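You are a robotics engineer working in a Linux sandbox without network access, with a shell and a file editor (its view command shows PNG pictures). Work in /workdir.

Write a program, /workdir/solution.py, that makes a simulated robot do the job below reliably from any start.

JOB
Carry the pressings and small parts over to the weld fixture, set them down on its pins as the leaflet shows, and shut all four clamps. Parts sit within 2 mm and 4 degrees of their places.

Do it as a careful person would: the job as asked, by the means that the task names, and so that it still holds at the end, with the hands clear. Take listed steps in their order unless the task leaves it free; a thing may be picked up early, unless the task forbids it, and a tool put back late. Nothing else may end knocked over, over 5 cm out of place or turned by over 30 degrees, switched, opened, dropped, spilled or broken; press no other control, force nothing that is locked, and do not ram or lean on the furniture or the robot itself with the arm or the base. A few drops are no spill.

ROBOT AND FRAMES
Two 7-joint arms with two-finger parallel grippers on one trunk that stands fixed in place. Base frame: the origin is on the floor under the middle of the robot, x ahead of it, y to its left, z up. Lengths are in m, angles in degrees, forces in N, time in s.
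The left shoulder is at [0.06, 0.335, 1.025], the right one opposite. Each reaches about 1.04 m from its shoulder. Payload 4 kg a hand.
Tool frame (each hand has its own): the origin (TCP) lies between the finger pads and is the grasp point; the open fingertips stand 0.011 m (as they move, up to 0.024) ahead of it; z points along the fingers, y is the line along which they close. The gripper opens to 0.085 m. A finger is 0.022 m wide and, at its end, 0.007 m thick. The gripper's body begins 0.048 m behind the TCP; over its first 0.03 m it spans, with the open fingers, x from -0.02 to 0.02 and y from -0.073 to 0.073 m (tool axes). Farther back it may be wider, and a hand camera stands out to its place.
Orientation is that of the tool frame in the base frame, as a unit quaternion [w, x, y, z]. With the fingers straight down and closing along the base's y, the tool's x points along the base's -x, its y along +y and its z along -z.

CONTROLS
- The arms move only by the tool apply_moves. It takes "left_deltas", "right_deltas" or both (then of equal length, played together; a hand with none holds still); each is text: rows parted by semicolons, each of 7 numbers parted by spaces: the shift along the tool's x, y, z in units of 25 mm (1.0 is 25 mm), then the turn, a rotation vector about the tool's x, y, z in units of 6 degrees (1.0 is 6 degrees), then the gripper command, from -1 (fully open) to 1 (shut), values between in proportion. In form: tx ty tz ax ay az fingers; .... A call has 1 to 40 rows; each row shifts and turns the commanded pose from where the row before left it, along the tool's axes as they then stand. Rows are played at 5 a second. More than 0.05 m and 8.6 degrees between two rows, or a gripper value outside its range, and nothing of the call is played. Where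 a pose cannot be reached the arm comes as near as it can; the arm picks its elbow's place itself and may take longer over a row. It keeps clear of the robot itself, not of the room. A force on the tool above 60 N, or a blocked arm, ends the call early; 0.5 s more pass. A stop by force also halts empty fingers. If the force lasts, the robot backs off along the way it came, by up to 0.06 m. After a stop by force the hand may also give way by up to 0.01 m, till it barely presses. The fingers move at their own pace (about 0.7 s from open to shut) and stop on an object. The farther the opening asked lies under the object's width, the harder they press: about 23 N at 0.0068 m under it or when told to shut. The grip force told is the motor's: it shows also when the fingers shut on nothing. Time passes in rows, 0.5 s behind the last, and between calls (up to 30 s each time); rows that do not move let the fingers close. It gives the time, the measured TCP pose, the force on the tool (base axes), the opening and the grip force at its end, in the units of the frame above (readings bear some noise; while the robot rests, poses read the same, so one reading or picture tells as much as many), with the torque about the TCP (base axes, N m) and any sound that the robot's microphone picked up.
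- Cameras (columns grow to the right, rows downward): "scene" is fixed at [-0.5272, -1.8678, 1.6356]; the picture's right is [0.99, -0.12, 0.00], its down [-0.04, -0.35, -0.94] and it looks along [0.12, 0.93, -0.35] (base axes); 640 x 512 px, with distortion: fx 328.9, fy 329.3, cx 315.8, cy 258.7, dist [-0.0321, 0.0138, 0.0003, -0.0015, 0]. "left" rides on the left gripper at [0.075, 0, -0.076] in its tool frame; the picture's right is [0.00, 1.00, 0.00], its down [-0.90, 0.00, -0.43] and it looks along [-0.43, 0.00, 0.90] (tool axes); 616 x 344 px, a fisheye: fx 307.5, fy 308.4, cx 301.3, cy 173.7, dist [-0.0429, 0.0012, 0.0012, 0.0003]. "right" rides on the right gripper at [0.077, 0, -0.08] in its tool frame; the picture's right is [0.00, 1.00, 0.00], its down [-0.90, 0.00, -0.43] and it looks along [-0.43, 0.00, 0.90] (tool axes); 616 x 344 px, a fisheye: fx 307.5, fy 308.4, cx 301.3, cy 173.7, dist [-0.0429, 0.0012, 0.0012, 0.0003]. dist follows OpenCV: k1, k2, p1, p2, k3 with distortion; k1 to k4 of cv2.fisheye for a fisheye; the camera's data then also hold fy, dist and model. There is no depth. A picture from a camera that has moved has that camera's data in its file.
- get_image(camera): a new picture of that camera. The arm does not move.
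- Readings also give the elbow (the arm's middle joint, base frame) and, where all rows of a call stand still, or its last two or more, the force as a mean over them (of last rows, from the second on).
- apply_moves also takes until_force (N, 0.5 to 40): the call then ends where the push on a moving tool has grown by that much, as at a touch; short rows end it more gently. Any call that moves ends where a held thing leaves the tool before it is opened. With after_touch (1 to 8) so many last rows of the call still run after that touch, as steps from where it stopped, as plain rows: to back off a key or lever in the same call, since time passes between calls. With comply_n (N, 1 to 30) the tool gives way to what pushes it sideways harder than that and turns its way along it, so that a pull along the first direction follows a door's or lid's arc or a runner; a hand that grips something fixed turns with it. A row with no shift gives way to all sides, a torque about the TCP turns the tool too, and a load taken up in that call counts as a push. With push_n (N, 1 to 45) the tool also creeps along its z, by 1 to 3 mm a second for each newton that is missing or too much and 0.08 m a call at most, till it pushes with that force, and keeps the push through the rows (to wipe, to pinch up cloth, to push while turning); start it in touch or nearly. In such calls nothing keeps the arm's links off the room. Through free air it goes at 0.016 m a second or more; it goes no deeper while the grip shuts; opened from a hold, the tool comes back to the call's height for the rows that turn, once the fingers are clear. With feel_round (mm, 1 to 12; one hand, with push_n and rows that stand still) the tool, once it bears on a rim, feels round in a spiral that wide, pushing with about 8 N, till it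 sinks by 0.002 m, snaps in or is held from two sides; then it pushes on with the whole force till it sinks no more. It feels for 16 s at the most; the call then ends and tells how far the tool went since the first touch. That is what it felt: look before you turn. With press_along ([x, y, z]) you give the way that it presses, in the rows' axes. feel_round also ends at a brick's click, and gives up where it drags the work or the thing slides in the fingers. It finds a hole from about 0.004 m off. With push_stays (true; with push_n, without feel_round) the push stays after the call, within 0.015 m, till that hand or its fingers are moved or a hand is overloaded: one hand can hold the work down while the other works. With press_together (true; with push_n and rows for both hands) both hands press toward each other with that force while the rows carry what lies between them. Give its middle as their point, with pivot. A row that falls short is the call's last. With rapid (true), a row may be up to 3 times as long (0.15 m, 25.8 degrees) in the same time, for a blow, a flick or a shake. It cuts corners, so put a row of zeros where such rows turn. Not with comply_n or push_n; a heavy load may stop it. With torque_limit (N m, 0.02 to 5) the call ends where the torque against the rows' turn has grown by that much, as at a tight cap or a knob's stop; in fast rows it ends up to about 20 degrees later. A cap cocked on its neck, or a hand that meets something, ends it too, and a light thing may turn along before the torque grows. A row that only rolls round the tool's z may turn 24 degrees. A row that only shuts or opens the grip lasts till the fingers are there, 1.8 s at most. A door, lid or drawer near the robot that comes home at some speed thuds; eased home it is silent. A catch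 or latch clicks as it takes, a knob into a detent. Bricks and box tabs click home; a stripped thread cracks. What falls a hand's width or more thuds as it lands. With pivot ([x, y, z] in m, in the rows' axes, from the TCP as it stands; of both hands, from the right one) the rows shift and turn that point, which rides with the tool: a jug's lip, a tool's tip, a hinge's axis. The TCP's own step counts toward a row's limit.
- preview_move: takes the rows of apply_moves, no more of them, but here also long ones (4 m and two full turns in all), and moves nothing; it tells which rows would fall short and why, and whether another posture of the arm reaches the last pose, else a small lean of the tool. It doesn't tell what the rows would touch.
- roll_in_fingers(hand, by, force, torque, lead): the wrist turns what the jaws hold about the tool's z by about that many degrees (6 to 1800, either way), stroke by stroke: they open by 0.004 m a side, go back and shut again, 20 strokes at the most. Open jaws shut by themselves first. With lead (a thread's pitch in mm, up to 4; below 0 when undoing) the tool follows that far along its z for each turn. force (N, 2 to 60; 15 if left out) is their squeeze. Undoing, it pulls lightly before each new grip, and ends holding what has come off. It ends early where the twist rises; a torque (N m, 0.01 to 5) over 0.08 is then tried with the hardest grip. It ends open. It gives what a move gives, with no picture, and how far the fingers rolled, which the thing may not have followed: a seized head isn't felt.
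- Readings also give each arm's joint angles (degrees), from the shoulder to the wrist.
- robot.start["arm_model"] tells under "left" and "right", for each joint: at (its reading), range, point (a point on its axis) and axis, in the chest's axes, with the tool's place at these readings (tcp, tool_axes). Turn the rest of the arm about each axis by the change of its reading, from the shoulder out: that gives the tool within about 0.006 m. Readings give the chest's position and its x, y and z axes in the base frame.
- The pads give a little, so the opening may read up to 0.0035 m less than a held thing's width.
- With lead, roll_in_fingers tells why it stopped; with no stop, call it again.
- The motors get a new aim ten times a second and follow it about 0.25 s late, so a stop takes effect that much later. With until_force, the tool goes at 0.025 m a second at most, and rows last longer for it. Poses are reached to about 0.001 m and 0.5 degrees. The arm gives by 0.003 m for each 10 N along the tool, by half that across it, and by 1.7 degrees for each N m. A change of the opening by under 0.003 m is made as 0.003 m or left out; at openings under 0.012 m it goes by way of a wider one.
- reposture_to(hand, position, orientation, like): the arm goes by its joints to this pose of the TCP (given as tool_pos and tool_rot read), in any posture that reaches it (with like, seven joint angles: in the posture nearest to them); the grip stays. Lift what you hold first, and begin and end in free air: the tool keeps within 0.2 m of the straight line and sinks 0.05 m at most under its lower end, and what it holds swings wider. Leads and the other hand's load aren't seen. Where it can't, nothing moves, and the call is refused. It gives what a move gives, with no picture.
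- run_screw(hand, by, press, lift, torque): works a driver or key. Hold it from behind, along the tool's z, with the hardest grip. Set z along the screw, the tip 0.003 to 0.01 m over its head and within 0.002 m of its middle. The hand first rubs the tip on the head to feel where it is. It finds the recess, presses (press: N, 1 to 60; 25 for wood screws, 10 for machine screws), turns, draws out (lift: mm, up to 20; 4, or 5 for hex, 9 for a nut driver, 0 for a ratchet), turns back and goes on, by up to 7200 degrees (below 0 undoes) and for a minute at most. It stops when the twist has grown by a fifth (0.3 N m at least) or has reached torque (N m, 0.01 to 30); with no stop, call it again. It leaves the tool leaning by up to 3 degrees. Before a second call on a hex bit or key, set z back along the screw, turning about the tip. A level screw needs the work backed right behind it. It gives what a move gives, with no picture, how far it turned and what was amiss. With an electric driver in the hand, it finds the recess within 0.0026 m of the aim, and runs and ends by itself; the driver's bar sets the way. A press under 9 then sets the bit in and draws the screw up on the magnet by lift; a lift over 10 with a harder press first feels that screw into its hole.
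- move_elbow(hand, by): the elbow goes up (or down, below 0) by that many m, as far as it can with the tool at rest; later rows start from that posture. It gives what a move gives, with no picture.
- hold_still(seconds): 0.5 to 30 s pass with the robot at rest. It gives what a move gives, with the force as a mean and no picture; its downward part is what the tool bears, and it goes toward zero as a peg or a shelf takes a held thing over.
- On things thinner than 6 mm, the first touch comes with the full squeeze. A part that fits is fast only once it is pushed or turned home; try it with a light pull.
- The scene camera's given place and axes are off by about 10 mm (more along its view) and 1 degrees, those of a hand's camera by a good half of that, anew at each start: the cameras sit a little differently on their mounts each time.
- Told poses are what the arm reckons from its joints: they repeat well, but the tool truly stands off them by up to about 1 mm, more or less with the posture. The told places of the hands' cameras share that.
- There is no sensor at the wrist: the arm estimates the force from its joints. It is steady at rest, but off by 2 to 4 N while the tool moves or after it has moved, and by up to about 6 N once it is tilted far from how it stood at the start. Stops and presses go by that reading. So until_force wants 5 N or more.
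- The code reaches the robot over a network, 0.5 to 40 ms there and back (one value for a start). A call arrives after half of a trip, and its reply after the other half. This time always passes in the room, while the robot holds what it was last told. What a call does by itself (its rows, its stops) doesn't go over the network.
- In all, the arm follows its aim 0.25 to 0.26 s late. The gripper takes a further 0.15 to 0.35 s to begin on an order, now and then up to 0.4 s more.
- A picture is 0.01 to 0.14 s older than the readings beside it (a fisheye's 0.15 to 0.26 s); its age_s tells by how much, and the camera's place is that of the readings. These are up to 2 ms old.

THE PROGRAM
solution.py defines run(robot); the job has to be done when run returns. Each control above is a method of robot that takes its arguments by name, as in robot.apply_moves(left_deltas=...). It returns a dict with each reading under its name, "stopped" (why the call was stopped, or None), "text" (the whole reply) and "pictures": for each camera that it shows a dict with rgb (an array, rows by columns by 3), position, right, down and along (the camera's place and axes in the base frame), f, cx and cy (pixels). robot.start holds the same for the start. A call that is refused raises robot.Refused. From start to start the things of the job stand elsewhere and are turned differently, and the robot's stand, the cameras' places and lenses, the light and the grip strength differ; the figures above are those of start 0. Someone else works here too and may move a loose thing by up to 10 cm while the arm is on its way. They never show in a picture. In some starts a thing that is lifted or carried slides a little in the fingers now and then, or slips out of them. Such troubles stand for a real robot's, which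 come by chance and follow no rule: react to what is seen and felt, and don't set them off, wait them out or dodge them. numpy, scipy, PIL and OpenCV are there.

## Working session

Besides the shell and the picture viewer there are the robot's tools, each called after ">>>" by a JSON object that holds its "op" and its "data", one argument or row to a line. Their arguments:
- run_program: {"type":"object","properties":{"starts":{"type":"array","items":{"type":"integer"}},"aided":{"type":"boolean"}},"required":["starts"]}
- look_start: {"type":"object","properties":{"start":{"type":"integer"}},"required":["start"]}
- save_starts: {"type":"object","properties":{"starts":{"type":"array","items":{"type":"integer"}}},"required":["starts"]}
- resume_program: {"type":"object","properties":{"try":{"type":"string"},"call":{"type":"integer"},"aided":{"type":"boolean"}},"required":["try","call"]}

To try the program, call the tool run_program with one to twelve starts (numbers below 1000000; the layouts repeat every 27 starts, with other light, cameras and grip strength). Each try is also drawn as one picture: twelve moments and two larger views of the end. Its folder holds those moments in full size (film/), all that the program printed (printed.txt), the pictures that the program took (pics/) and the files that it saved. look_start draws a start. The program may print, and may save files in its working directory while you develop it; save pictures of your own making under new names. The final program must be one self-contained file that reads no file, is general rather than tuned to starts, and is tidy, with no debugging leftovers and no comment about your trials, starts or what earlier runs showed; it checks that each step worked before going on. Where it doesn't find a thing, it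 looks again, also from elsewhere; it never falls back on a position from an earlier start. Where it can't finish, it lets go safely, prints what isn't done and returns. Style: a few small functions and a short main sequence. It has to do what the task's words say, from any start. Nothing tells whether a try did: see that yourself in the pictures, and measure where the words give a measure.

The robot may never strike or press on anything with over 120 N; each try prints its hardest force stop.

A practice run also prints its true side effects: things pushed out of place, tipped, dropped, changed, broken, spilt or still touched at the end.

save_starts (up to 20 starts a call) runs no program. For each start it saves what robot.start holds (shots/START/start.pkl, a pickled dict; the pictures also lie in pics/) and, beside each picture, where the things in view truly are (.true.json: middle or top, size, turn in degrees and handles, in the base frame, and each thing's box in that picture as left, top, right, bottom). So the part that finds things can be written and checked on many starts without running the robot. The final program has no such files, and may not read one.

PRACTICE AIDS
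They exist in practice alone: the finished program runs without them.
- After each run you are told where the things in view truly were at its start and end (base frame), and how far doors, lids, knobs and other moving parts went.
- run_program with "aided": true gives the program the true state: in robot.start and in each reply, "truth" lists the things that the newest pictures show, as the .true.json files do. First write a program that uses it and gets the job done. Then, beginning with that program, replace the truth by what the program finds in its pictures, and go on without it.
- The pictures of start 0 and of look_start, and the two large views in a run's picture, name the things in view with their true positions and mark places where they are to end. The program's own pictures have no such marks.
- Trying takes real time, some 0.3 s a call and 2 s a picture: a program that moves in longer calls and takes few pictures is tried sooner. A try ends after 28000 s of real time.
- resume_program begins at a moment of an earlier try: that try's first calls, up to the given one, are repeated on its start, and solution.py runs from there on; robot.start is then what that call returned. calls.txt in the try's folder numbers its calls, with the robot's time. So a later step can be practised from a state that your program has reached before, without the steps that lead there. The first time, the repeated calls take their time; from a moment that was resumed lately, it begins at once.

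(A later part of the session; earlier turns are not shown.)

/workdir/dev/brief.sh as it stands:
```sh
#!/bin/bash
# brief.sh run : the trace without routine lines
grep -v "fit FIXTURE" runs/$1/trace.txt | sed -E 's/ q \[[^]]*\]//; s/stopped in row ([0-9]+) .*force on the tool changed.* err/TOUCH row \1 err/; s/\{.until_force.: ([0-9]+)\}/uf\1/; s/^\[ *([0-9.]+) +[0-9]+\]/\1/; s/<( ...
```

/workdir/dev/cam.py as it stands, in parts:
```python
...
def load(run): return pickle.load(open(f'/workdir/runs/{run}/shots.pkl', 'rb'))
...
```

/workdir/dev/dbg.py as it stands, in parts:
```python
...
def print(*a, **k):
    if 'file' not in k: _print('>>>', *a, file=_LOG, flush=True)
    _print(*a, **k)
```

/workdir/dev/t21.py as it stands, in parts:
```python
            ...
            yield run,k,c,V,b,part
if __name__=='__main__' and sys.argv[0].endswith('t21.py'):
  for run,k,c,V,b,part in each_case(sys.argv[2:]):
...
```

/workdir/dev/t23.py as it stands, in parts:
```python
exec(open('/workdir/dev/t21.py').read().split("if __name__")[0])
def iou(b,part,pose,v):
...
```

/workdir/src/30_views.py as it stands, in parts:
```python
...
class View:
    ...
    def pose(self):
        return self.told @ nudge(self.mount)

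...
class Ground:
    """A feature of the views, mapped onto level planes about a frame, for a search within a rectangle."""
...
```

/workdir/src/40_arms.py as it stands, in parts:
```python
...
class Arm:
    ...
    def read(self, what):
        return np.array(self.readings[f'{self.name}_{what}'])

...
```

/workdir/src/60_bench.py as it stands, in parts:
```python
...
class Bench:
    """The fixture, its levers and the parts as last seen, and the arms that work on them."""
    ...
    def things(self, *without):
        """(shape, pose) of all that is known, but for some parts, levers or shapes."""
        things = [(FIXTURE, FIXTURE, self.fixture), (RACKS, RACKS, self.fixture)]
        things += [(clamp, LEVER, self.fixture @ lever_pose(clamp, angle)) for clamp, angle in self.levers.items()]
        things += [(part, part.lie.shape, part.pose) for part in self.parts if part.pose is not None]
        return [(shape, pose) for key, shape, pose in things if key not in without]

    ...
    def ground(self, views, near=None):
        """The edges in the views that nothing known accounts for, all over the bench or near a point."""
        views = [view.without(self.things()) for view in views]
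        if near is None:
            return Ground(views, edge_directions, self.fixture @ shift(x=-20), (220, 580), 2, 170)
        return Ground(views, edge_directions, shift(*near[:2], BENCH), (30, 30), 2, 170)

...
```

>>> {"op": "run_program", "data": {
  "starts": [5,6,8,12,14,16],
  "aided": true
}}

```text
start 5: the program ran to its end; ended at 1348 s after 644 calls; force stops 0; side effects: none; picture: runs/022_start5/film.png
truly, at the start (base frame, m): black floor pressing middle [0.715, 0.37, 0.777], turned 0.0 degrees; silver reinforcement channel middle [0.55, -0.366, 0.748], turned -91.0 degrees; black cross member middle [0.715, -0.405, 0.779], turned 0.0 degrees; gold crush tube middle [0.578, -0.115, 0.753], turned 15.0 degrees; silver seat bracket middle [0.566, 0.225, 0.751], turned 164.0 degrees; coppered weld nut middle [0.539, 0.023, 0.747], turned 142.0 degrees; gold crush tube middle [0.513, 0.297, 0.753], turned 21.0 degrees; silver seat bracket middle [0.741, -0.304, 0.751], turned -150.0 degrees; coppered weld nut middle [0.63, -0.254, 0.747], turned 149.0 degrees; left front clamp lever middle [0.6, 0.088, 0.805], turned to 95.0 degrees (shut 0.0, open 95.0); left end clamp lever middle [0.715, 0.183, 0.835], turned to 95.0 degrees (shut 0.0, open 95.0); right front clamp lever middle [0.6, -0.128, 0.805], turned to 95.0 degrees (shut 0.0, open 95.0); right end clamp lever middle [0.715, -0.223, 0.835], turned to 95.0 degrees (shut 0.0, open 95.0)
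truly, at the end (base frame, m): black floor pressing middle [0.715, 0.37, 0.777], turned 0.0 degrees; silver reinforcement channel middle [0.55, -0.366, 0.748], turned -91.0 degrees; black cross member middle [0.715, -0.405, 0.779], turned 0.0 degrees; gold crush tube middle [0.578, -0.115, 0.753], turned 15.0 degrees; silver seat bracket middle [0.554, 0.209, 0.751], turned -135.0 degrees; coppered weld nut middle [0.539, 0.023, 0.747], turned 142.0 degrees; gold crush tube middle [0.605, 0.49, 0.753], turned 107.0 degrees; silver seat bracket middle [0.741, -0.304, 0.751], turned -150.0 degrees; coppered weld nut middle [0.618, -0.279, 0.747], turned -44.0 degrees
truly, parts that move: left front clamp lever turns from 0 (shut) to 95 (open) degrees: 95 at the start, 95 to 95 on the way, 95 at the end; left end clamp lever turns from 0 (shut) to 95 (open) degrees: 95 at the start, 95 to 95 on the way, 95 at the end; right front clamp lever turns from 0 (shut) to 95 (open) degrees: 95 at the start, 95 to 95 on the way, 95 at the end; right end clamp lever turns from 0 (shut) to 95 (open) degrees: 95 at the start, 95 to 95 on the way, 95 at the end

start 6: the program ran to its end; ended at 4765 s after 2193 calls; force stops 0; side effects: none; picture: runs/022_start6/film.png
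truly, at the start (base frame, m): black floor pressing middle [0.715, 0.32, 0.777], turned 0.0 degrees; silver reinforcement channel middle [0.53, -0.286, 0.748], turned 110.0 degrees; black cross member middle [0.715, -0.455, 0.779], turned 0.0 degrees; gold crush tube middle [0.581, 0.174, 0.753], turned 86.0 degrees; silver seat bracket middle [0.733, 0.166, 0.751], turned 74.0 degrees; coppered weld nut middle [0.564, 0.056, 0.747], turned 18.0 degrees; gold crush tube middle [0.647, 0.18, 0.753], turned -39.0 degrees; silver seat bracket middle [0.693, -0.351, 0.751], turned 133.0 degrees; coppered weld nut middle [0.812, -0.324, 0.747], turned 40.0 degrees; left front clamp lever middle [0.6, 0.038, 0.805], turned to 95.0 degrees (shut 0.0, open 95.0); right front clamp lever middle [0.6, -0.178, 0.805], turned to 95.0 degrees (shut 0.0, open 95.0); left end clamp lever middle [0.715, 0.133, 0.835], turned to 95.0 degrees (shut 0.0, open 95.0); right end clamp lever middle [0.715, -0.273, 0.835], turned to 95.0 degrees (shut 0.0, open 95.0)
truly, at the end (base frame, m): black floor pressing middle [0.715, 0.32, 0.777], turned 0.0 degrees; silver reinforcement channel middle [0.53, -0.286, 0.748], turned 110.0 degrees; black cross member middle [0.715, -0.455, 0.779], turned 0.0 degrees; gold crush tube middle [0.553, -0.519, 0.753], turned 55.0 degrees; silver seat bracket middle [0.733, 0.166, 0.751], turned 74.0 degrees; coppered weld nut middle [0.548, -0.074, 0.747], turned 82.0 degrees; gold crush tube middle [0.647, 0.18, 0.753], turned -39.0 degrees; silver seat bracket middle [0.603, -0.579, 0.751], turned -1.0 degrees; coppered weld nut middle [0.541, -0.017, 0.751], turned 85.0 degrees
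truly, parts that move: left front clamp lever turns from 0 (shut) to 95 (open) degrees: 95 at the start, 95 to 95 on the way, 95 at the end; right front clamp lever turns from 0 (shut) to 95 (open) degrees: 95 at the start, 95 to 95 on the way, 95 at the end; left end clamp lever turns from 0 (shut) to 95 (open) degrees: 95 at the start, 95 to 95 on the way, 95 at the end; right end clamp lever turns from 0 (shut) to 95 (open) degrees: 95 at the start, 95 to 95 on the way, 95 at the end

start 8: the program ran to its end; ended at 1413 s after 740 calls; force stops 0; side effects: none; picture: runs/022_start8/film.png
truly, at the start (base frame, m): black floor pressing middle [0.715, 0.47, 0.777], turned 0.0 degrees; silver reinforcement channel middle [0.529, -0.349, 0.748], turned 70.0 degrees; black cross member middle [0.715, -0.305, 0.779], turned 0.0 degrees; gold crush tube middle [0.697, 0.356, 0.753], turned -130.0 degrees; silver seat bracket middle [0.562, 0.204, 0.751], turned -161.0 degrees; gold crush tube middle [0.678, 0.313, 0.753], turned -142.0 degrees; silver seat bracket middle [0.633, -0.174, 0.751], turned -71.0 degrees; coppered weld nut middle [0.515, -0.055, 0.747], turned 96.0 degrees; left end clamp lever middle [0.715, 0.283, 0.835], turned to 95.0 degrees (shut 0.0, open 95.0); left front clamp lever middle [0.6, 0.188, 0.805], turned to 95.0 degrees (shut 0.0, open 95.0); right front clamp lever middle [0.6, -0.028, 0.805], turned to 95.0 degrees (shut 0.0, open 95.0); right end clamp lever middle [0.715, -0.123, 0.835], turned to 95.0 degrees (shut 0.0, open 95.0)
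truly, at the end (base frame, m): black floor pressing middle [0.715, 0.47, 0.777], turned 0.0 degrees; silver reinforcement channel middle [0.529, -0.349, 0.748], turned 70.0 degrees; black cross member middle [0.715, -0.305, 0.779], turned 0.0 degrees; gold crush tube middle [0.703, 0.355, 0.753], turned -130.0 degrees; silver seat bracket middle [0.562, 0.204, 0.751], turned -161.0 degrees; coppered weld nut middle [0.836, 0.56, 0.747], turned -123.0 degrees; gold crush tube middle [0.624, 0.341, 0.753], turned -159.0 degrees; silver seat bracket middle [0.609, -0.216, 0.751], turned -110.0 degrees; coppered weld nut middle [0.584, -0.149, 0.747], turned 42.0 degrees
truly, parts that move: left end clamp lever turns from 0 (shut) to 95 (open) degrees: 95 at the start, 95 to 95 on the way, 95 at the end; left front clamp lever turns from 0 (shut) to 95 (open) degrees: 95 at the start, 95 to 95 on the way, 95 at the end; right front clamp lever turns from 0 (shut) to 95 (open) degrees: 95 at the start, 95 to 95 on the way, 95 at the end; right end clamp lever turns from 0 (shut) to 95 (open) degrees: 95 at the start, 95 to 95 on the way, 95 at the end

start 12: the program ran to its end; ended at 2756 s after 1234 calls; force stops 0; side effects: none; picture: runs/022_start12/film.png
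truly, at the start (base frame, m): black floor pressing middle [0.715, 0.37, 0.777], turned 0.0 degrees; silver reinforcement channel middle [0.736, -0.504, 0.748], turned -7.0 degrees; black cross member middle [0.715, -0.405, 0.779], turned 0.0 degrees; gold crush tube middle [0.521, 0.344, 0.753], turned 54.0 degrees; silver seat bracket middle [0.794, 0.241, 0.751], turned 108.0 degrees; coppered weld nut middle [0.533, -0.049, 0.747], turned 34.0 degrees; gold crush tube middle [0.561, 0.208, 0.753], turned -155.0 degrees; silver seat bracket middle [0.553, -0.31, 0.751], turned -55.0 degrees; coppered weld nut middle [0.554, 0.001, 0.747], turned -91.0 degrees; right front clamp lever middle [0.6, -0.128, 0.805], turned to 95.0 degrees (shut 0.0, open 95.0); right end clamp lever middle [0.715, -0.223, 0.835], turned to 95.0 degrees (shut 0.0, open 95.0); left front clamp lever middle [0.6, 0.088, 0.805], turned to 95.0 degrees (shut 0.0, open 95.0); left end clamp lever middle [0.715, 0.183, 0.835], turned to 95.0 degrees (shut 0.0, open 95.0)
truly, at the end (base frame, m): 
truly, parts that move: right front clamp lever turns from 0 (shut) to 95 (open) degrees: 95 at the start, 95 to 95 on the way, 95 at the end; right end clamp lever turns from 0 (shut) to 95 (open) degrees: 95 at the start, 95 to 95 on the way, 95 at the end; left front clamp lever turns from 0 (shut) to 95 (open) degrees: 95 at the start, 95 to 95 on the way, 95 at the end; left end clamp lever turns from 0 (shut) to 95 (open) degrees: 95 at the start, 95 to 95 on the way, 95 at the end
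GAVE UP seat bracket not found

start 14: the program ran to its end; ended at 3079 s after 1490 calls; force stops 0; side effects: none; picture: runs/022_start14/film.png
truly, at the start (base frame, m): black floor pressing middle [0.715, 0.37, 0.777], turned 0.0 degrees; silver reinforcement channel middle [0.614, -0.325, 0.748], turned 174.0 degrees; black cross member middle [0.715, -0.405, 0.779], turned 0.0 degrees; gold crush tube middle [0.696, 0.238, 0.753], turned 58.0 degrees; silver seat bracket middle [0.56, -0.025, 0.751], turned -154.0 degrees; coppered weld nut middle [0.517, 0.208, 0.747], turned -25.0 degrees; gold crush tube middle [0.576, 0.16, 0.753], turned 133.0 degrees; silver seat bracket middle [0.62, -0.263, 0.751], turned -87.0 degrees; coppered weld nut middle [0.682, -0.265, 0.747], turned 94.0 degrees; left front clamp lever middle [0.6, 0.088, 0.805], turned to 95.0 degrees (shut 0.0, open 95.0); right front clamp lever middle [0.6, -0.128, 0.805], turned to 95.0 degrees (shut 0.0, open 95.0); left end clamp lever middle [0.715, 0.183, 0.835], turned to 95.0 degrees (shut 0.0, open 95.0); right end clamp lever middle [0.715, -0.223, 0.835], turned to 95.0 degrees (shut 0.0, open 95.0)
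truly, at the end (base frame, m): black floor pressing middle [0.715, 0.37, 0.777], turned 0.0 degrees; silver reinforcement channel middle [0.614, -0.327, 0.748], turned 175.0 degrees; black cross member middle [0.715, -0.405, 0.779], turned 0.0 degrees; gold crush tube middle [0.696, 0.238, 0.753], turned 58.0 degrees; silver seat bracket middle [0.56, -0.025, 0.751], turned -154.0 degrees; coppered weld nut middle [0.553, 0.27, 0.747], turned -79.0 degrees; gold crush tube middle [0.554, -0.25, 0.753], turned -1.0 degrees; silver seat bracket middle [0.626, 0.243, 0.751], turned 0.0 degrees; coppered weld nut middle [0.682, -0.265, 0.747], turned 94.0 degrees
truly, parts that move: left front clamp lever turns from 0 (shut) to 95 (open) degrees: 95 at the start, 95 to 95 on the way, 95 at the end; right front clamp lever turns from 0 (shut) to 95 (open) degrees: 95 at the start, 95 to 95 on the way, 95 at the end; left end clamp lever turns from 0 (shut) to 95 (open) degrees: 95 at the start, 95 to 95 on the way, 95 at the end; right end clamp lever turns from 0 (shut) to 95 (open) degrees: 95 at the start, 95 to 95 on the way, 95 at the end

start 16: the program ran to its end; ended at 2617 s after 1224 calls; force stops 0; side effects: none; picture: runs/022_start16/film.png
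truly, at the start (base frame, m): black floor pressing middle [0.803, -0.209, 0.777], turned -45.0 degrees; silver reinforcement channel middle [0.15, -0.619, 0.748], turned -141.0 degrees; black cross member middle [0.266, -0.759, 0.779], turned -61.0 degrees; gold crush tube middle [0.652, -0.213, 0.753], turned -95.0 degrees; silver seat bracket middle [0.74, -0.329, 0.751], turned 76.0 degrees; coppered weld nut middle [0.357, -0.461, 0.747], turned -29.0 degrees; gold crush tube middle [0.551, -0.246, 0.753], turned 161.0 degrees; silver seat bracket middle [0.289, -0.649, 0.751], turned 172.0 degrees; coppered weld nut middle [0.41, -0.333, 0.747], turned 108.0 degrees; right end clamp lever middle [0.383, -0.628, 0.835], turned to 95.0 degrees (shut 0.0, open 95.0); right front clamp lever middle [0.369, -0.48, 0.805], turned to 95.0 degrees (shut 0.0, open 95.0); left front clamp lever middle [0.522, -0.327, 0.805], turned to 95.0 degrees (shut 0.0, open 95.0); left end clamp lever middle [0.67, -0.341, 0.835], turned to 95.0 degrees (shut 0.0, open 95.0)
truly, at the end (base frame, m): black floor pressing middle [0.803, -0.209, 0.777], turned -45.0 degrees; silver reinforcement channel middle [0.15, -0.619, 0.748], turned -141.0 degrees; black cross member middle [0.265, -0.76, 0.779], turned -60.0 degrees; gold crush tube middle [0.652, -0.213, 0.753], turned -95.0 degrees; silver seat bracket middle [0.74, -0.329, 0.751], turned 76.0 degrees; coppered weld nut middle [0.357, -0.461, 0.747], turned -29.0 degrees; gold crush tube middle [0.575, -0.209, 0.753], turned -145.0 degrees; silver seat bracket middle [0.159, -0.853, 0.751], turned 135.0 degrees; coppered weld nut middle [0.617, -0.165, 0.747], turned 58.0 degrees; right end clamp lever middle [0.383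, -0.628, 0.835], turned to 95.0 degrees (shut 0.0, open 95.0); right front clamp lever middle [0.369, -0.48, 0.805], turned to 95.0 degrees (shut 0.0, open 95.0); left front clamp lever middle [0.522, -0.327, 0.805], turned to 95.0 degrees (shut 0.0, open 95.0)
truly, parts that move: right end clamp lever turns from 0 (shut) to 95 (open) degrees: 95 at the start, 95 to 95 on the way, 95 at the end; right front clamp lever turns from 0 (shut) to 95 (open) degrees: 95 at the start, 95 to 95 on the way, 95 at the end; left front clamp lever turns from 0 (shut) to 95 (open) degrees: 95 at the start, 95 to 95 on the way, 95 at the end; left end clamp lever turns from 0 (shut) to 95 (open) degrees: 95 at the start, 95 to 95 on the way, 95 at the end
```

```bash
cd /workdir; python3 dev/story.py 022_start5 022_start8 022_start6 | cut -c1-220
```

```text
== 022_start5
88.4 NUT -84,-234 y-4 c4.1 l w19 t57>-0,-70| W19.1 DROP -11,268 => #23 NUT -31,290 y34 (:.74 1:.48) TRUE [-175. 42 6] y142 t0;[-29 290 6] y124 t0
172.8 NUT -31,290 y34 c5.5 l w19 t20>0,70| W19.1 DROP -85,-267 => #30 NUT -57,-299 y49 (:.74 1:.49) TRUE [-175. 42 6] y142 t0;[-56 -298 6] y82 t0
250.9 NUT -57,-299 y49 c5.0 l w19 t57>-0,-70| W19.1 DROP -52,287 => #37 NUT -188,329 y-1 (:.75 1:.56 2:.40) TRUE [-175. 42 6] y142 t0;[-187 328 6] y-92 t0
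327.5 NUT -188,329 y-1 c12.3 l w19 t20>0,70| W19.1 DROP -77,275 FAIL:sweep:reach => #44 NUT -59,288 y4 (:.75 1:.51 2:.36) TRUE [-175. 42 6] y142 t0;[-57 288 6] y-85 t0
407.4 NUT -59,288 y4 c5.1 r w19 t57>0,70| W19.1 DROP -92,-283 => #66 NUT2 -137,-235 y95 (1:.37 2:.49) TRUE [-175. 42 6] y142 t0;[-136 -236 10] y-113 t109
615.6 NUT2 -137,-235 y95 c17.8 r w25 t12>-78,-260| W25.3 => #73 NUT -96,-258 y46 (:.75 1:.49 2:.37) TRUE [-175. 42 6] y142 t0;[-95 -259. 6] y-44 t0
686.1 BRACKET -150,245 y74 c7.6 r w40 t20>0,70| W40.0 DROP -153,192 => #80 BRACKET -132,250 y69 (:.73) TRUE [-130 250. 10] y159 t0;[27 -283 10] y-150 t0
780.5 BRACKET -132,250 y69 c8.5 l w48 t10>0,70| W49.7 DROP -96,274 => #114 BRACKET2 -83,271 y-80 (2:.41) TRUE [-82 271 19] y10 t90;[27 -283 10] y-150 t0
1064.0 BRACKET2 -83,271 y-80 c3.6 l w48 t52>-174,216| W49.7 => #121 BRACKET -161,229 y134 (:.75) TRUE [-160 228 10] y-135 t0;[27 -283 10] y-150 t0
1180.8 TUBE -203,316 y0 c1.1 l w17.3 t20>0,70| W17.9 DROP -136,290 FAIL:sweep:reach => #128 TUBE1 -125,300 y127 (1:.66) TRUE [-135 -95 12] y15 t0;[-123 300. 8] y127 t90
1258.8 TUBE1 -125,300 y127 c6.0 l w17.3 t45>-110,501| W17.9 FAIL:sweep:reach => #135 TUBE -111,510 y1 (:.87) TRUE [-135 -95 12] y15 t0;[-110. 510. 12] y107 t0
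== 022_start8
90.4 NUT -201,-136 y12 c4.4 l w19 t57>0,-70| W19.1 DROP -160,205 => #23 NUT -188,223 y18 (:.76 1:.52 2:.37) TRUE [-188 222 6] y107 t0
171.7 NUT -188,223 y18 c4.3 l w19 t0>0,70| W19.1 DROP -98,280 FAIL:sweep:reach => #39 NUT2 -112,213 y166 (2:.45) TRUE [123 478 6] y-123 t0;[-111 213 10] y-39 t109
287.5 NUT2 -112,213 y166 c7.3 l w25 t36>-148,230| W25.4 => #46 NUT -166,230 y3 (:.76 1:.48 2:.36) TRUE [-165 229 6] y-28 t0
375.1 NUT -166,230 y3 c4.4 l w19 t0>0,70| W19.1 DROP -141,279 => #53 NUT1 -149,292 y1 (:.50 1:.68) TRUE [123 478 6] y-123 t0;[-149 291 5] y103 t180
441.6 NUT1 -149,292 y1 c3.9 l w25.5 t37>-153,290| W26.1 => #69 NUT2 -160,297 y77 (:.38 1:.37 2:.54) TRUE [123 478 6] y-123 t0;[-159 295 10] y82 t106
548.1 NUT2 -160,297 y77 c6.0 l w25 t36>-148,290| W26.1 => #76 NUT -167,285 y1 (:.76 1:.49 2:.36) TRUE [123 478 6] y-123 t0;[-167 285 6] y92 t0
623.6 NUT -167,285 y1 c4.5 l w19 t0>0,70| W19.1 DROP -168,265 => #83 NUT2 -164,247 y-85 (:.40 2:.56) TRUE [123 478 6] y-123 t0;[-163 247 10] y125 t109
682.9 NUT2 -164,247 y-85 c5.4 l w25 t36>-168,282| W25.4 => #105 NUT -81,296 y28 (:.72 1:.50) TRUE [123 478 6] y-123 t0;[-81 296 6] y56 t0
877.6 NUT -81,296 y28 c4.3 l w19 t0>0,70| W19.1 DROP -169,-224 => #112 NUT2 -184,-227 y76 (:.38 1:.36 2:.59) TRUE [123 478 6] y-123 t0;[-183. -226 10] y106 t109
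958.6 NUT2 -184,-227 y76 c5.6 r w25 t28>-148,-230| W25.4 FAIL:sweep:left => #119 NUT -131,-230 y12 (:.79 1:.52) TRUE [123 478 6] y-123 t0;[-131. -229 6] y42 t0
1009.7 BRACKET -84,-255 y-161 c7.3 r w40 t20>0,-70| W40.2 DROP -92,275 => #126 BRACKET -49,282 y4 (:.70) TRUE [-152. 123 10] y-161 t0;[-48 281. 10] y-86 t0
1098.5 BRACKET -49,282 y4 c9.5 l w40 t0>0,70| W40.2 FAIL:pick_up:left => #133 BRACKET -50,291 y175 (:.75) TRUE [-152. 123 10] y-161 t0;[-49 291. 10] y-95 t0
1169.0 BRACKET -50,291 y175 c14.2 l w40 t28>0,70| W40.2 DROP -130,-288 => #140 BRACKET -107,-297 y159 (:.73) TRUE [-152. 123 10] y-161 t0;[-106 -296 10] y-110 t0
1262.3 TUBE -37,233 y2 c2.1 l w17.3 t20>0,70| W17.2 DROP -115,278 => #147 TUBE1 -68,283 y54 (1:.68) TRUE [-10 273 12] y-130 t0;[-67 283 8] y53 t90
1332.0 TUBE1 -68,283 y54 c6.5 l w17.3 t45>-81,260| W17.9 => #154 TUBE -90,260 y-1 (:.84) TRUE [-10 273 12] y-130 t0;[-89 260 12] y-159 t0
== 022_start6
94.8 NUT 98,-254 y18 c6.6 r w19 t20>-0,-70| W19.2 FAIL:pick_up:left => #23 NUT 92,-253 y16 (:.71 1:.44) TRUE [-150 125 7.] y18 t0;[91 -253 7.] y40 t0
176.8 NUT 92,-253 y16 c10.4 r w19 t10>-0,-70| W19.2 DROP -77,-245 FAIL:sweep:reach => #30 NUT1 14,-227 y-2 (:.47 1:.66 2:.41) TRUE [-150 125 7.] y18 t0;[14 -227. 6.] y167 t180
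252.5 NUT1 14,-227 y-2 c11.8 r w25.5 t51>-90,-253| W25.5 => #40 NUT -151,125 y50 (:.38 2:.52 :.65 1:.48) TRUE [-150 125 7.] y18 t0;[-89. -262 11.] y28 t109
393.6 NUT -151,125 y50 c6.9 r w19 t64>-0,70| W19.2 DROP -89,-260 => #59 NUT2 -111,-263 y47 (:.37 2:.53 2:.46) TRUE [-111. -264 11.] y21 t109;[-78. -268 12.] y-1 t98
567.8 NUT2 -111,-263 y47 c5.4 r w25 t28>-78,-260| W24.8 => #66 NUT -97,-263 y-2 (:.76 1:.51 2:.46) TRUE [-96. -263 7.] y149 t0;[-66. -271 12.] y-12 t98
634.8 NUT -97,-263 y-2 c4.6 r w19 t0>-0,-70| W19.2 FAIL:sweep:left => #73 NUT -71,-206 y-0 (:.74 1:.51 2:.36) TRUE [-70 -205 7.] y148 t0;[-65. -271 12.] y-14 t98
687.4 NUT -71,-206 y-0 c9.5 r w19 t57>-0,-70| W19.2 DROP -106,-264 => #95 NUT2 -102,-240 y127 (2:.49 2:.45) TRUE [-101 -238 12.] y130 t98;[-65. -271 12.] y-14 t98
882.7 NUT2 -102,-240 y127 cinf|NUT2 -102,-240 y127 c1.5 r w25 t20>-165,-0| W25.9 => #114 NUT2 -66,-273 y162 (2:.41 :.38 2:.46) TRUE [-163 2 12.] y141 t98;[-65. -271 12.] y-14 t98
1033.5 NUT2 -66,-273 y162 cinf|NUT2 -66,-273 y162 c3.7 r w14 t20>-160,-450| W13.3 => #133 NUT2 -159,-449 y134 (2:.44 2:.45) TRUE [-163 2 12.] y141 t98;[-158 -449 12.] y-39 t98
1196.8 NUT2 -159,-449 y134 c6.5 r w25 t20>-148,-450| W25.9 FAIL:sweep:reach => #140 NUT -172,-451 y19 (:.71 1:.49) TRUE [-163 2 12.] y141 t98;[-171 -450 7.] y-128 t0
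1289.8 NUT -172,-451 y19 c4.4 r w19 t0>-0,-70| W19.2 DROP -162,283 => #177 NUT2 -142,293 y-62 (2:.43 2:.42) TRUE [-163 2 12.] y141 t98;[-142 292 11.] y-27 t101
1597.6 NUT2 -142,293 y-62 c7.2 l w25 t36>-168,298| W25.9 => #184 NUT -154,286 y40 (:.70 1:.47) TRUE [-163 2 12.] y141 t98;[-152 286 7.] y130 t0
1700.5 NUT -154,286 y40 c5.7 l w19 t20>-0,70| W19.2 FAIL:pick_up:left FAIL:inspect:reach => #190 NUT2 -213,292 y168 (:.36 2:.56) TRUE [-163 2 12.] y141 t98;[-212 291 11.] y139 t109
1756.0 NUT2 -213,292 y168 c7.3 l w25 t36>-148,290| W25.2 => #197 NUT -170,287 y-0 (:.69 1:.49) TRUE [-163 2 12.] y141 t98;[-168 288 7.] y146 t0
1822.8 NUT -170,287 y-0 c5.3 r w19 t57>-0,70| W19.2 DROP -145,-151 => #219 NUT2 -90,-202 y159 (2:.55 2:.42) TRUE [-163 2 12.] y141 t98;[-90 -201 11.] y-17 t106
2065.2 NUT2 -90,-202 y159 cinf|NUT2 -90,-202 y159 c6.1 r w25 t20>-165,-0| W25.9 FAIL:set_down:touch => #226 NUT2 -166,6 y130 (1:.37 2:.56) TRUE [-165 6 11.] y159 t109;[-173 52 11.] y85 t106
2129.2 NUT2 -166,6 y130 c7.3 r w25 t12>-156,8| W24.8 => #236 NUT -167,-5 y50 (2:.51 :.74 1:.53) TRUE [-166 -4 7.] y82 t0;[-173 52 11.] y85 t106
2254.5 BRACKET -21,-281 y43 c5.2 r w40 t0>-0,-70| W39.9 DROP -159,174 => #255 BRACKET1 -200,174 y3 (1:.46) TRUE [17 236. 11.] y74 t0;[-200 174 11.] y94 t180
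2432.4 BRACKET1 -200,174 y3 c5.9 l w50 t38>-99,510| W51.1 FAIL:sweep:reach FAIL:detour:reach => #295 BRACKET2 -109,508 y90 (2:.41) TRUE [17 236. 11.] y74 t0;[-107 509 20.] y180 t90
2847.9 BRACKET2 -109,508 y90 cinf|BRACKET2 -109,508 y90 c5.7 l w49 t36>-90,-260| W51.1 => #329 BRACKET2 -88,-261 y46 (2:.43) TRUE [17 236. 11.] y74 t0;[-88. -261 20.] y135 t90
3189.3 BRACKET2 -88,-261 y46 cinf|BRACKET2 -88,-261 y46 c3.2 r w49 t20>-160,-450| W51.1 => #366 BRACKET2 -158,-449 y129 (2:.43) TRUE [17 236. 11.] y74 t0;[-157 -448 20.] y-139 t90
3568.3 BRACKET2 -158,-449 y129 c9.5 r w48 t30>-90,-510| W50.8 => #373 BRACKET -109,-509 y90 (:.67) TRUE [17 236. 11.] y74 t0;[-108 -509 11.] y0 t0
3652.3 BRACKET -109,-509 y90 c4.2 r w48 t0>-0,-70| W49.7 DROP -78,-238 => #389 BRACKET1 -100,-230 y49 (1:.55) TRUE [17 236. 11.] y74 t0;[-100 -230 11.] y139 t180
3784.2 BRACKET1 -100,-230 y49 c2.9 r w50 t30>-79,-260| W51.1 => #423 BRACKET2 -92,-260 y91 (2:.40) TRUE [17 236. 11.] y74 t0;[-92 -260 20.] y180 t90
4108.2 BRACKET2 -92,-260 y91 cinf|BRACKET2 -92,-260 y91 c2.5 r w49 t20>-160,-450| W51.1 => #457 BRACKET2 -158,-447 y139 (2:.41) TRUE [17 236. 11.] y74 t0;[-158 -446 20.] y-131 t90
4418.8 BRACKET2 -158,-447 y139 c3.7 r w48 t30>-90,-510| W50.4 FAIL:sweep:reach => #464 BRACKET -109,-509 y90 (:.67) TRUE [17 236. 11.] y74 t0;[-108 -509 11.] y-1 t0
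4542.9 TUBE -136,243 y1 c1.1 r w17.3 t20>-0,70| W17.1 DROP -138,291 => #471 TUBE1 -128,312 y66 (1:.62) TRUE [-127 311 9.] y66 t90;[-68 249 13.] y-39 t0
4619.9 TUBE1 -128,312 y66 cinf|TUBE1 -128,312 y66 c5.8 r w26 t20>-160,-450| W25.9 => #478 TUBE1 -152,-458 y137 (1:.63) TRUE [-151 -458 9.] y-45 t90;[-68 249 13.] y-39 t0
4696.4 TUBE1 -152,-458 y137 c4.7 r w17.3 t45>-151,-450| W17.8 => #485 TUBE -160,-450 y7 (:.83) TRUE [-159 -449 13.] y55 t180;[-68 249 13.] y-39 t0
```

```bash
cd /workdir; python3 dev/story.py 022_start12 022_start14 022_start16 | cut -c1-220
```

```text
== 022_start12
89.8 NUT -183,-29 y9 c4.3 l w19 t57>0,-70| W19.2 DROP -117,292 => #23 NUT -140,318 y31 (:.71 1:.42) TRUE [-139 318 7.] y-1 t0;[-160 20 7.] y-91 t0
172.7 NUT -140,318 y31 c6.0 r w19 t57>-0,70| W19.2 DROP -99,-265 => #30 NUT -129,-253 y35 (:.78 1:.53) TRUE [-127 -253 7.] y-56 t0;[-160 20 7.] y-91 t0
255.3 NUT -129,-253 y35 c5.2 r w19 t0>0,-70| W19.2 DROP -107,-261 => #49 NUT2 -102,-216 y-17 (1:.36 2:.54) TRUE [-101 -216 11.] y15 t109;[-160 20 7.] y-91 t0
415.9 NUT2 -102,-216 y-17 c8.0 r w25 t36>-78,-260| W25.2 => #56 NUT -102,-260 y-0 (:.75 1:.52) TRUE [-100 -260 7.] y34 t0;[-160 20 7.] y-91 t0
499.4 NUT -102,-260 y-0 c5.4 r w19 t0>0,-70| W19.2 DROP -159,277 => #63 NUT -170,245 y11 (:.67 1:.45) TRUE [-170 245 7.] y158 t0;[-160 20 7.] y-91 t0
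579.7 NUT -170,245 y11 c10.2 l w19 t20>-0,70| W22.0 DROP -84,268 FAIL:sweep:reach => #70 NUT1 -54,237 y-1 (:.47 1:.60) TRUE [-54 236 6.] y155 t180;[-160 20 7.] y-91 t0
651.0 NUT1 -54,237 y-1 c5.2 l w25.5 t37>-165,285| W25.6 FAIL:sweep:reach => #89 NUT2 -163,296 y-46 (2:.48) TRUE [-162 294 11.] y166 t109;[-160 20 7.] y-91 t0
804.7 NUT2 -163,296 y-46 c7.5 l w25 t36>-168,298| W25.2 => #96 NUT -153,282 y22 (:.72 1:.47) TRUE [-153 281 7.] y-7 t0;[-160 20 7.] y-91 t0
885.0 BRACKET -163,-290 y36 c6.6 r w48 t0>0,-70| W49.6 DROP -167,-217 => #115 BRACKET1 -184,-154 y43 (1:.49) TRUE [78 261. 11.] y108 t0;[-182 -154 11.] y133 t180
1070.2 BRACKET1 -184,-154 y43 c2.1 r w50 t45>-79,-260| W51.6 => #149 BRACKET2 -95,-260 y91 (2:.41) TRUE [78 261. 11.] y108 t0;[-92 -259 20.] y-180 t90
1398.6 BRACKET2 -95,-260 y91 cinf|BRACKET2 -95,-260 y91 c1.6 r w49 t20>-160,-290| W51.2 => #168 BRACKET2 -159,-291 y40 (2:.46) TRUE [78 261. 11.] y108 t0;[-158 -292 20.] y129 t90
1598.6 BRACKET2 -159,-291 y40 c9.1 r w48 t30>-70,-260| W50.4 => #175 BRACKET -91,-260 y90 (:.67) TRUE [78 261. 11.] y108 t0;[-89 -260 11.] y0 t0
1701.4 BRACKET -91,-260 y90 c4.7 r w48 t0>0,-70| W49.6 FAIL:pick_up:left => #182 BRACKET -103,-260 y83 (:.69) TRUE [78 261. 11.] y108 t0;[-101 -260 11.] y-7 t0
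1773.5 BRACKET -103,-260 y83 c7.8 r w40 t0>0,-70| W40.0 FAIL:pick_up:left => #189 BRACKET -109,-256 y77 (:.63) TRUE [78 261. 11.] y108 t0;[-107 -256 11.] y-14 t0
1854.7 BRACKET -109,-256 y77 c10.4 r w48 t0>0,-70| W49.6 DROP -93,-227 => #229 NOT FOUND () TRUE [78 261. 11.] y108 t0;[-119 -159 21.] y113 t159 >>> GAVE UP seat bracket not found => #261 BRACKET1 -118,-159 y26 (1:.40) T
2574.1 TUBE -195,364 y0 c1.9 r w17.3 t28>-0,70| W17.6 DROP -152,-281 FAIL:sweep:reach => #268 TUBE1 -110,-259 y106 (1:.67) TRUE [-108 -260 9.] y106 t90;[-202 143. 13.] y-154 t0
2682.1 TUBE1 -110,-259 y106 c4.1 r w17.3 t45>-160,-281| W18.0 => #275 TUBE -161,-288 y-6 (:.83) TRUE 
== 022_start14
90.6 NUT -198,228 y3 c5.2 r w19 t57>-0,70| W19.2 DROP -159,-180 => #23 NUT -225,-137 y49 (:.77 1:.51 2:.39) TRUE [-224 -137 6] y-101 t0;[-32 -246 6] y94 t0
181.0 NUT -225,-137 y49 c5.1 l w19 t57>0,-70| W19.2 DROP -110,271 => #30 NUT1 -111,200 y-1 (:.46 1:.66) TRUE [-110. 198 5] y-53 t180;[-32 -246 6] y94 t0
258.7 NUT1 -111,200 y-1 c14.8 l w25.5 t22>-83,260| W24.7 => #46 NUT2 -90,260 y93 (1:.37 2:.53) TRUE [-89. 258 10] y-117 t109;[-32 -246 6] y94 t0
379.0 NUT2 -90,260 y93 c6.9 l w25 t20>-78,260| W25.5 => #89 NUT -153,284 y16 (:.73 1:.50) TRUE [-153. 283 6] y-13 t0;[-32 -246 6] y94 t0
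724.9 NUT -153,284 y16 c5.0 r w19 t57>-0,70| W19.2 DROP -144,-189 => #96 NUT2 -148,-233 y66 (:.38 2:.58) TRUE [-147 -233 10] y67 t106;[-32 -246 6] y94 t0
796.0 NUT2 -148,-233 y66 c7.3 r w25 t28>-152,-458| W26.0 => #103 NUT -164,-446 y13 (:.77 1:.51) TRUE [-163 -446 6] y44 t0;[-32 -246 6] y94 t0
855.6 NUT -164,-446 y13 c5.2 r w19 t0>0,-70| W19.2 DROP -114,248 => #119 NUT2 -76,213 y-74 (2:.49) TRUE [-75. 212 10] y-44 t109;[-32 -246 6] y94 t0
990.0 NUT2 -76,213 y-74 cinf|NUT2 -76,213 y-74 c6.3 l w14 t20>-110,510| W13.3 => #135 NUT2 -108,508 y44 (:.37 2:.54) TRUE [-106 507 10] y74 t109;[-32 -246 6] y94 t0
1110.5 NUT2 -108,508 y44 c6.1 l w25 t28>-98,510| W25.2 => #142 NUT -112,511 y6 (:.73 1:.51) TRUE [-110 509 6] y35 t0;[-32 -246 6] y94 t0
1189.7 NUT -112,511 y6 c5.7 l w19 t20>-0,70| W19.2 DROP -138,258 FAIL:sweep:reach => #149 NUT2 47,308 y-143 (2:.56) TRUE [47. 307 10] y-171 t109;[-32 -246 6] y94 t0
1271.5 NUT2 47,308 y-143 cinf|NUT2 47,308 y-143 c5.1 l w25 t10>-160,290| W25.2 => #156 NUT2 -157,292 y-90 (:.37 2:.57) TRUE [-157. 290 10] y-119 t109;[-32 -246 6] y94 t0
1331.5 NUT2 -157,292 y-90 c5.1 l w25 t36>-168,298| W25.2 => #163 NUT -162,290 y12 (:.72 1:.51) TRUE [-161. 288 6] y-79 t0;[-32 -246 6] y94 t0
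1393.7 BRACKET -97,-244 y3 c6.5 r w40 t0>0,-70| W40.0 DROP -162,-222 FAIL:sweep:reach => #182 BRACKET1 -158,-254 y98 (1:.51) TRUE [-154. -6 10] y-154 t0;[-157 -254 10] y9 t180
1590.8 BRACKET1 -158,-254 y98 cinf|BRACKET1 -158,-254 y98 c3.3 r w2 t20>0,-520| W3.1 => #204 BRACKET1 1,-521 y89 (1:.51) TRUE [-154. -6 10] y-154 t0;[1 -520 10] y0 t180
1810.6 BRACKET1 1,-521 y89 c3.8 r w50 t45>-110,-499| W51.5 => #223 BRACKET2 -111,-510 y179 (2:.46) TRUE [-154. -6 10] y-154 t0;[-110 -510 19] y-90 t90
2004.2 BRACKET2 -111,-510 y179 c7.4 r w48 t38>-110,-490| W49.9 => #230 BRACKET -110,-508 y-3 (:.73) TRUE [-154. -6 10] y-154 t0;[-109 -509 10] y87 t0
2091.0 BRACKET -110,-508 y-3 c5.6 r w40 t0>0,-70| W40.0 DROP -85,251 => #277 BRACKET2 -82,296 y-53 (2:.43 :.37) TRUE [-154. -6 10] y-154 t0;[-81. 294 19] y-5 t90
2616.4 BRACKET2 -82,296 y-53 c4.4 r w48 t45>-70,260| W49.9 => #284 BRACKET -89,262 y90 (:.63) TRUE [-154. -6 10] y-154 t0;[-88. 261 10] y0 t0
2729.7 TUBE -139,180 y1 c1.1 l w17.3 t20>-0,70| W17.2 DROP -155,-226 => #291 TUBE1 -168,-247 y81 (1:.67) TRUE [-18. 256 12] y58 t0;[-167 -246 8] y82 t90
2810.8 TUBE1 -168,-247 y81 c4.7 r w17.3 t38>-154,-224| FAIL:close_in:reach => #315 TUBE1 -168,-247 y81 (1:.51) TRUE [-18. 256 12] y58 t0;[-167 -246 8] y82 t90
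3005.1 TUBE1 -168,-247 y81 c6.4 r w17.3 t38>-160,-221| W17.9 => #322 TUBE -161,-231 y2 (:.85) TRUE [-160 -231 12] y-1 t0
== 022_start16
65.4 NUT -190,24 y4 c3.7 r w19 t0>-0,70| W19.3 DROP -57,260 => #20 NUT -47,240 y93 (:.76 1:.53 2:.41) TRUE [-136. -103 6] y-29 t0;[-45 239 6] y21 t0
141.4 NUT -47,240 y93 c4.3 r w19 t0>-0,70| W19.3 DROP -162,258 => #27 NUT2 -149,259 y-56 (:.39 1:.37 2:.57) TRUE [-136. -103 6] y-29 t0;[-148 259 10] y107 t109
199.7 NUT2 -149,259 y-56 c5.8 r w25 t28>-152,282| W25.2 => #34 NUT -164,295 y82 (:.72 1:.51 2:.39) TRUE [-136. -103 6] y-29 t0;[-163 295 6] y121 t0
267.9 NUT -164,295 y82 c3.7 r w19 t0>-0,70| W19.3 DROP -59,280 => #41 NUT1 -63,290 y47 (:.48 1:.65 2:.40) TRUE [-136. -103 6] y-29 t0;[-61 290 5] y-33 t180
330.8 NUT1 -63,290 y47 c5.6 r w25.5 t37>-155,285| W25.9 => #57 NUT2 -162,289 y49 (2:.52) TRUE [-136. -103 6] y-29 t0;[-160 288 10] y32 t109
445.9 NUT2 -162,289 y49 c6.6 r w25 t28>-152,298| W24.8 => #64 NUT -167,283 y47 (:.76 1:.52 2:.38) TRUE [-136. -103 6] y-29 t0;[-166 282 6] y34 t0
516.7 NUT -167,283 y47 c3.7 r w19 t0>-0,70| W19.3 DROP -168,286 => #71 NUT1 -184,272 y44 (:.48 1:.65 2:.37) TRUE [-136. -103 6] y-29 t0;[-183 272 5] y-129 t180
578.7 NUT1 -184,272 y44 c4.7 r w25.5 t37>-155,295| W25.6 => #78 NUT2 -160,285 y143 (:.40 1:.38 2:.57) TRUE [-136. -103 6] y-29 t0;[-159 285 10] y-82 t106
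637.5 NUT2 -160,285 y143 c5.5 r w25 t20>-152,298| W25.9 => #85 NUT -170,286 y44 (:.76 1:.52 2:.37) TRUE [-136. -103 6] y-29 t0;[-168 286 6] y-88 t0
694.0 NUT -170,286 y44 c3.7 r w19 t0>-0,70| W19.3 DROP -40,246 => #92 NUT1 -48,239 y45 (:.52 1:.66 2:.41) TRUE [-136. -103 6] y-29 t0;[-47 238 5] y-52 t180
753.0 NUT1 -48,239 y45 c5.5 r w25.5 t37>-155,285| W25.9 => #132 NUT2 -162,292 y50 (2:.43) TRUE [-136. -103 6] y-29 t0;[-161 291 11] y6 t98
1072.5 NUT2 -162,292 y50 c6.5 r w25 t28>-152,298| W25.9 => #139 NUT -162,290 y71 (:.74 1:.51 2:.37) TRUE [-136. -103 6] y-29 t0;[-160 289 6] y58 t0
1137.1 BRACKET -52,-284 y127 c11.0 r w48 t0>0,-70| W49.7 DROP -127,222 FAIL:sweep:reach => #155 BRACKET1 -128,210 y122 (1:.52) TRUE [42. 260 10] y76 t0;[-128 210 10] y-13 t180
1261.6 BRACKET1 -128,210 y122 c3.7 r w50 t45>-165,-11| W51.7 => #174 BRACKET2 -165,-0 y0 (2:.52) TRUE [42. 260 10] y76 t0;[-164 -1. 19] y45 t90
1446.3 BRACKET2 -165,-0 y0 cinf|BRACKET2 -165,-0 y0 c1.6 r w49 t20>0,-520| W51.1 => #208 BRACKET2 7,-523 y-134 (2:.43) TRUE [42. 260 10] y76 t0;[7 -523 19] y-89 t90
1742.4 BRACKET2 7,-523 y-134 c1.0 r w48 t45>0,-500| W50.0 => #215 BRACKET -1,-519 y-179 (:.70) TRUE [42. 260 10] y76 t0;[-0 -520 10] y45 t0
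1873.6 BRACKET -1,-519 y-179 c4.2 r w48 t0>0,-70| W49.1 DROP -52,256 => #222 BRACKET1 -99,226 y127 (1:.56) TRUE [42. 260 10] y76 t0;[-98 224 10] y-7 t180
1974.1 BRACKET1 -99,226 y127 c14.8 r w50 t30>11,-520| W51.1 => #259 BRACKET2 -4,-519 y90 (2:.42) TRUE [42. 260 10] y76 t0;[-4 -520 19] y-45 t90
2315.3 BRACKET2 -4,-519 y90 c3.0 r w48 t30>20,-520| W50.4 => #266 BRACKET 0,-520 y90 (:.74) TRUE [42. 260 10] y76 t0;[0 -521. 10] y135 t0
2457.5 TUBE -152,185 y-0 c1.1 r w17.3 t20>-0,70| W17.3 DROP -60,257 => #273 TUBE1 -52,256 y100 (1:.69) TRUE [-102 280 12] y-95 t0;[-50 255 8] y55 t90
2540.4 TUBE1 -52,256 y100 c4.9 r w17.3 t45>-154,224| W18.0 => #280 TUBE -160,229 y49 (:.85) TRUE [-102 280 12] y-95 t0;[-159 228 12] y-145 t0
```

```bash
cd /workdir; cat > dev/cases2.py <<'EOF'
"""labelled close inspections -> /tmp/cases2.pkl"""
exec(open('/workdir/dev/lib.py').read())
import re
_K = {'black cross member': 'cross member', 'black floor pressing': 'floor pressing', 'coppered weld nut': 'weld nut', 'gold crush tube': 'crush tube', 'silver reinforcement channel': 'channel', 'silver seat bracket': 'seat bracket'}
out=[]
for run in sorted(r for r in os.listdir('/workdir/runs') if r[:3] in sys.argv[1:]):
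    shots=unpickle(f'/workdir/runs/{run}/shots.pkl'); name={}; cur=None
    for l in open(f'/workdir/runs/{run}/trace.txt'):
        if 'SEEK' in l: cur=l.split('SEEK')[1].strip()
        if 'look #' in l: name[int(re.search(r'#(\d+)',l)[1])]=cur
    n=0
    while n<len(shots)-2:
        tri=shots[n:n+3]
        if not all('inspect' in s['tag'] for s in tri): n+=1; continue
        st=tri[0]['state']; A=np.zeros((3,3)); B=np.zeros(3)
        for s in tri: d=np.array(s['along']); M=np.eye(3)-np.outer(d,d); A+=M; B+=M@np.array(s['position'])*1000
        P=np.linalg.solve(A+1e-6*np.eye(3),B); things={}
        if max(np.linalg.norm(np.cross(P-np.array(s['position'])*1000,s['along'])) for s in tri)>8: n+=1; continue
        for s in tri:
            t=s['truth'] or []; t=t['things'] if isinstance(t,dict) else t
            for x in t:
                if _K.get(x['name'])==name[n]: things[tuple(np.round(x['centre'],2))]=x
        near=sorted((x for x in things.values() if not any(p is not None and k==name[n] and np.linalg.norm(p[:2,3]-np.array(x['centre'][:2])*1000)<8 for k,p,s in st['parts'])),key=lambda x:np.linalg.norm(np.array(x['centre'][:2])*1000-P[:2]))
        d=np.linalg.norm(np.array(near[0]['centre'][:2])*1000-P[:2]) if near else 999
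        if d<30 or d>60: out.append(dict(run=run,ns=(n,n+1,n+2),name=name[n],x=near[0] if d<30 else None,P=P))
        n+=3
pickle.dump(out,open('/tmp/cases2.pkl','wb'))
from collections import Counter
print(len(out),sorted(Counter((c['name'],-1 if c['x'] is None else 5*round((c['x'].get('tilt') or 0)/5)) for c in out).items()))
EOF
python3 dev/cases2.py 022
cat > dev/t24.py <<'EOF'
"""score and agreement of every candidate in the labelled close inspections -> /tmp/t24_K.pkl"""
exec(open('/workdir/dev/t21.py').read().split("if __name__")[0])
cases=pickle.load(open('/tmp/cases2.pkl','rb')); half=int(sys.argv[1]); out=[]; run=None
LOG=[]; _s=Ground.search; _r=Bench.refit; SC={}
def search(self,*a):
    r=_s(self,*a)
    for sc,g in r: SC[tuple(g[:2,3].round(2))]=sc
    return r
def refit(self,part,pose,views,slack):
    p,a=_r(self,part,pose,views,slack); LOG.append(([l is part.lie for l in part.kind.lies].index(True),SC.get(tuple(pose[:2,3].round(2))),a,p)); return p,a
Ground.search=search; Bench.refit=refit
runs=sorted({c['run'] for c in cases})[half::2]
for c in cases:
    if c['run'] not in runs: continue
    if c['run']!=run: run=c['run']; V=load_views(run)
    b=bench_at(V[c['ns'][0]]); part=next(p for p in b.parts if p.kind.name==c['name'] and p.pose is None); LOG.clear(); t0=time.time()
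    b.search(b.ground([V[n] for n in c['ns']],c['P']),part); out.append(dict(c,log=list(LOG),t=time.time()-t0))
    pickle.dump(out,open(f'/tmp/t24_{half}.pkl','wb'))
EOF
export OMP_NUM_THREADS=1 OPENBLAS_NUM_THREADS=1; (timeout 3000 python3 dev/t24.py 0 &  timeout 3000 python3 dev/t24.py 1; wait) > /tmp/t24.log 2>&1 &
sleep 420; python3 -c "
import pickle
for h in (0,1):
    o=pickle.load(open(f'/tmp/t24_{h}.pkl','rb')); print(len(o),sum(c['t'] for c in o))"; cat /tmp/t24.log
```

```text
156 [(('crush tube', -1), 4), (('crush tube', 0), 4), (('crush tube', 90), 8), (('crush tube', 180), 1), (('seat bracket', -1), 18), (('seat bracket', 0), 14), (('seat bracket', 90), 13), (('seat bracket', 160), 2), (('seat bracket', 180), 7), (('weld nut', -1), 13), (('weld nut', 0), 33), (('weld nut', 100), 11), (('weld nut', 105), 5), (('weld nut', 110), 16), (('weld nut', 180), 7)]
Still running in the background as job /tmp/bash_jobs.1000/cc00fb6661d1 (pid 9858).
```

```bash
cd /workdir; cat /tmp/bash_jobs.1000/cc00fb6661d1/stdout | tail -3; cat /tmp/t24.log; ps aux | grep t24 | head; python3 -c "
import pickle
for h in (0,1):
    o=pickle.load(open(f'/tmp/t24_{h}.pkl','rb')); print(len(o),sum(c['t'] for c in o))"
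```

```text
156 [(('crush tube', -1), 4), (('crush tube', 0), 4), (('crush tube', 90), 8), (('crush tube', 180), 1), (('seat bracket', -1), 18), (('seat bracket', 0), 14), (('seat bracket', 90), 13), (('seat bracket', 160), 2), (('seat bracket', 180), 7), (('weld nut', -1), 13), (('weld nut', 0), 33), (('weld nut', 100), 11), (('weld nut', 105), 5), (('weld nut', 110), 16), (('weld nut', 180), 7)]
49 136.33854722976685
53 137.94957184791565
agent     9868  0.0  0.0   7696   388 ?        S    16:02   0:00 timeout 3000 python3 dev/t24.py 1
agent     9896  0.0  0.0   4320  2640 ?        S    16:12   0:00 grep t24
49 136.33854722976685
60 581.1800684928894
```

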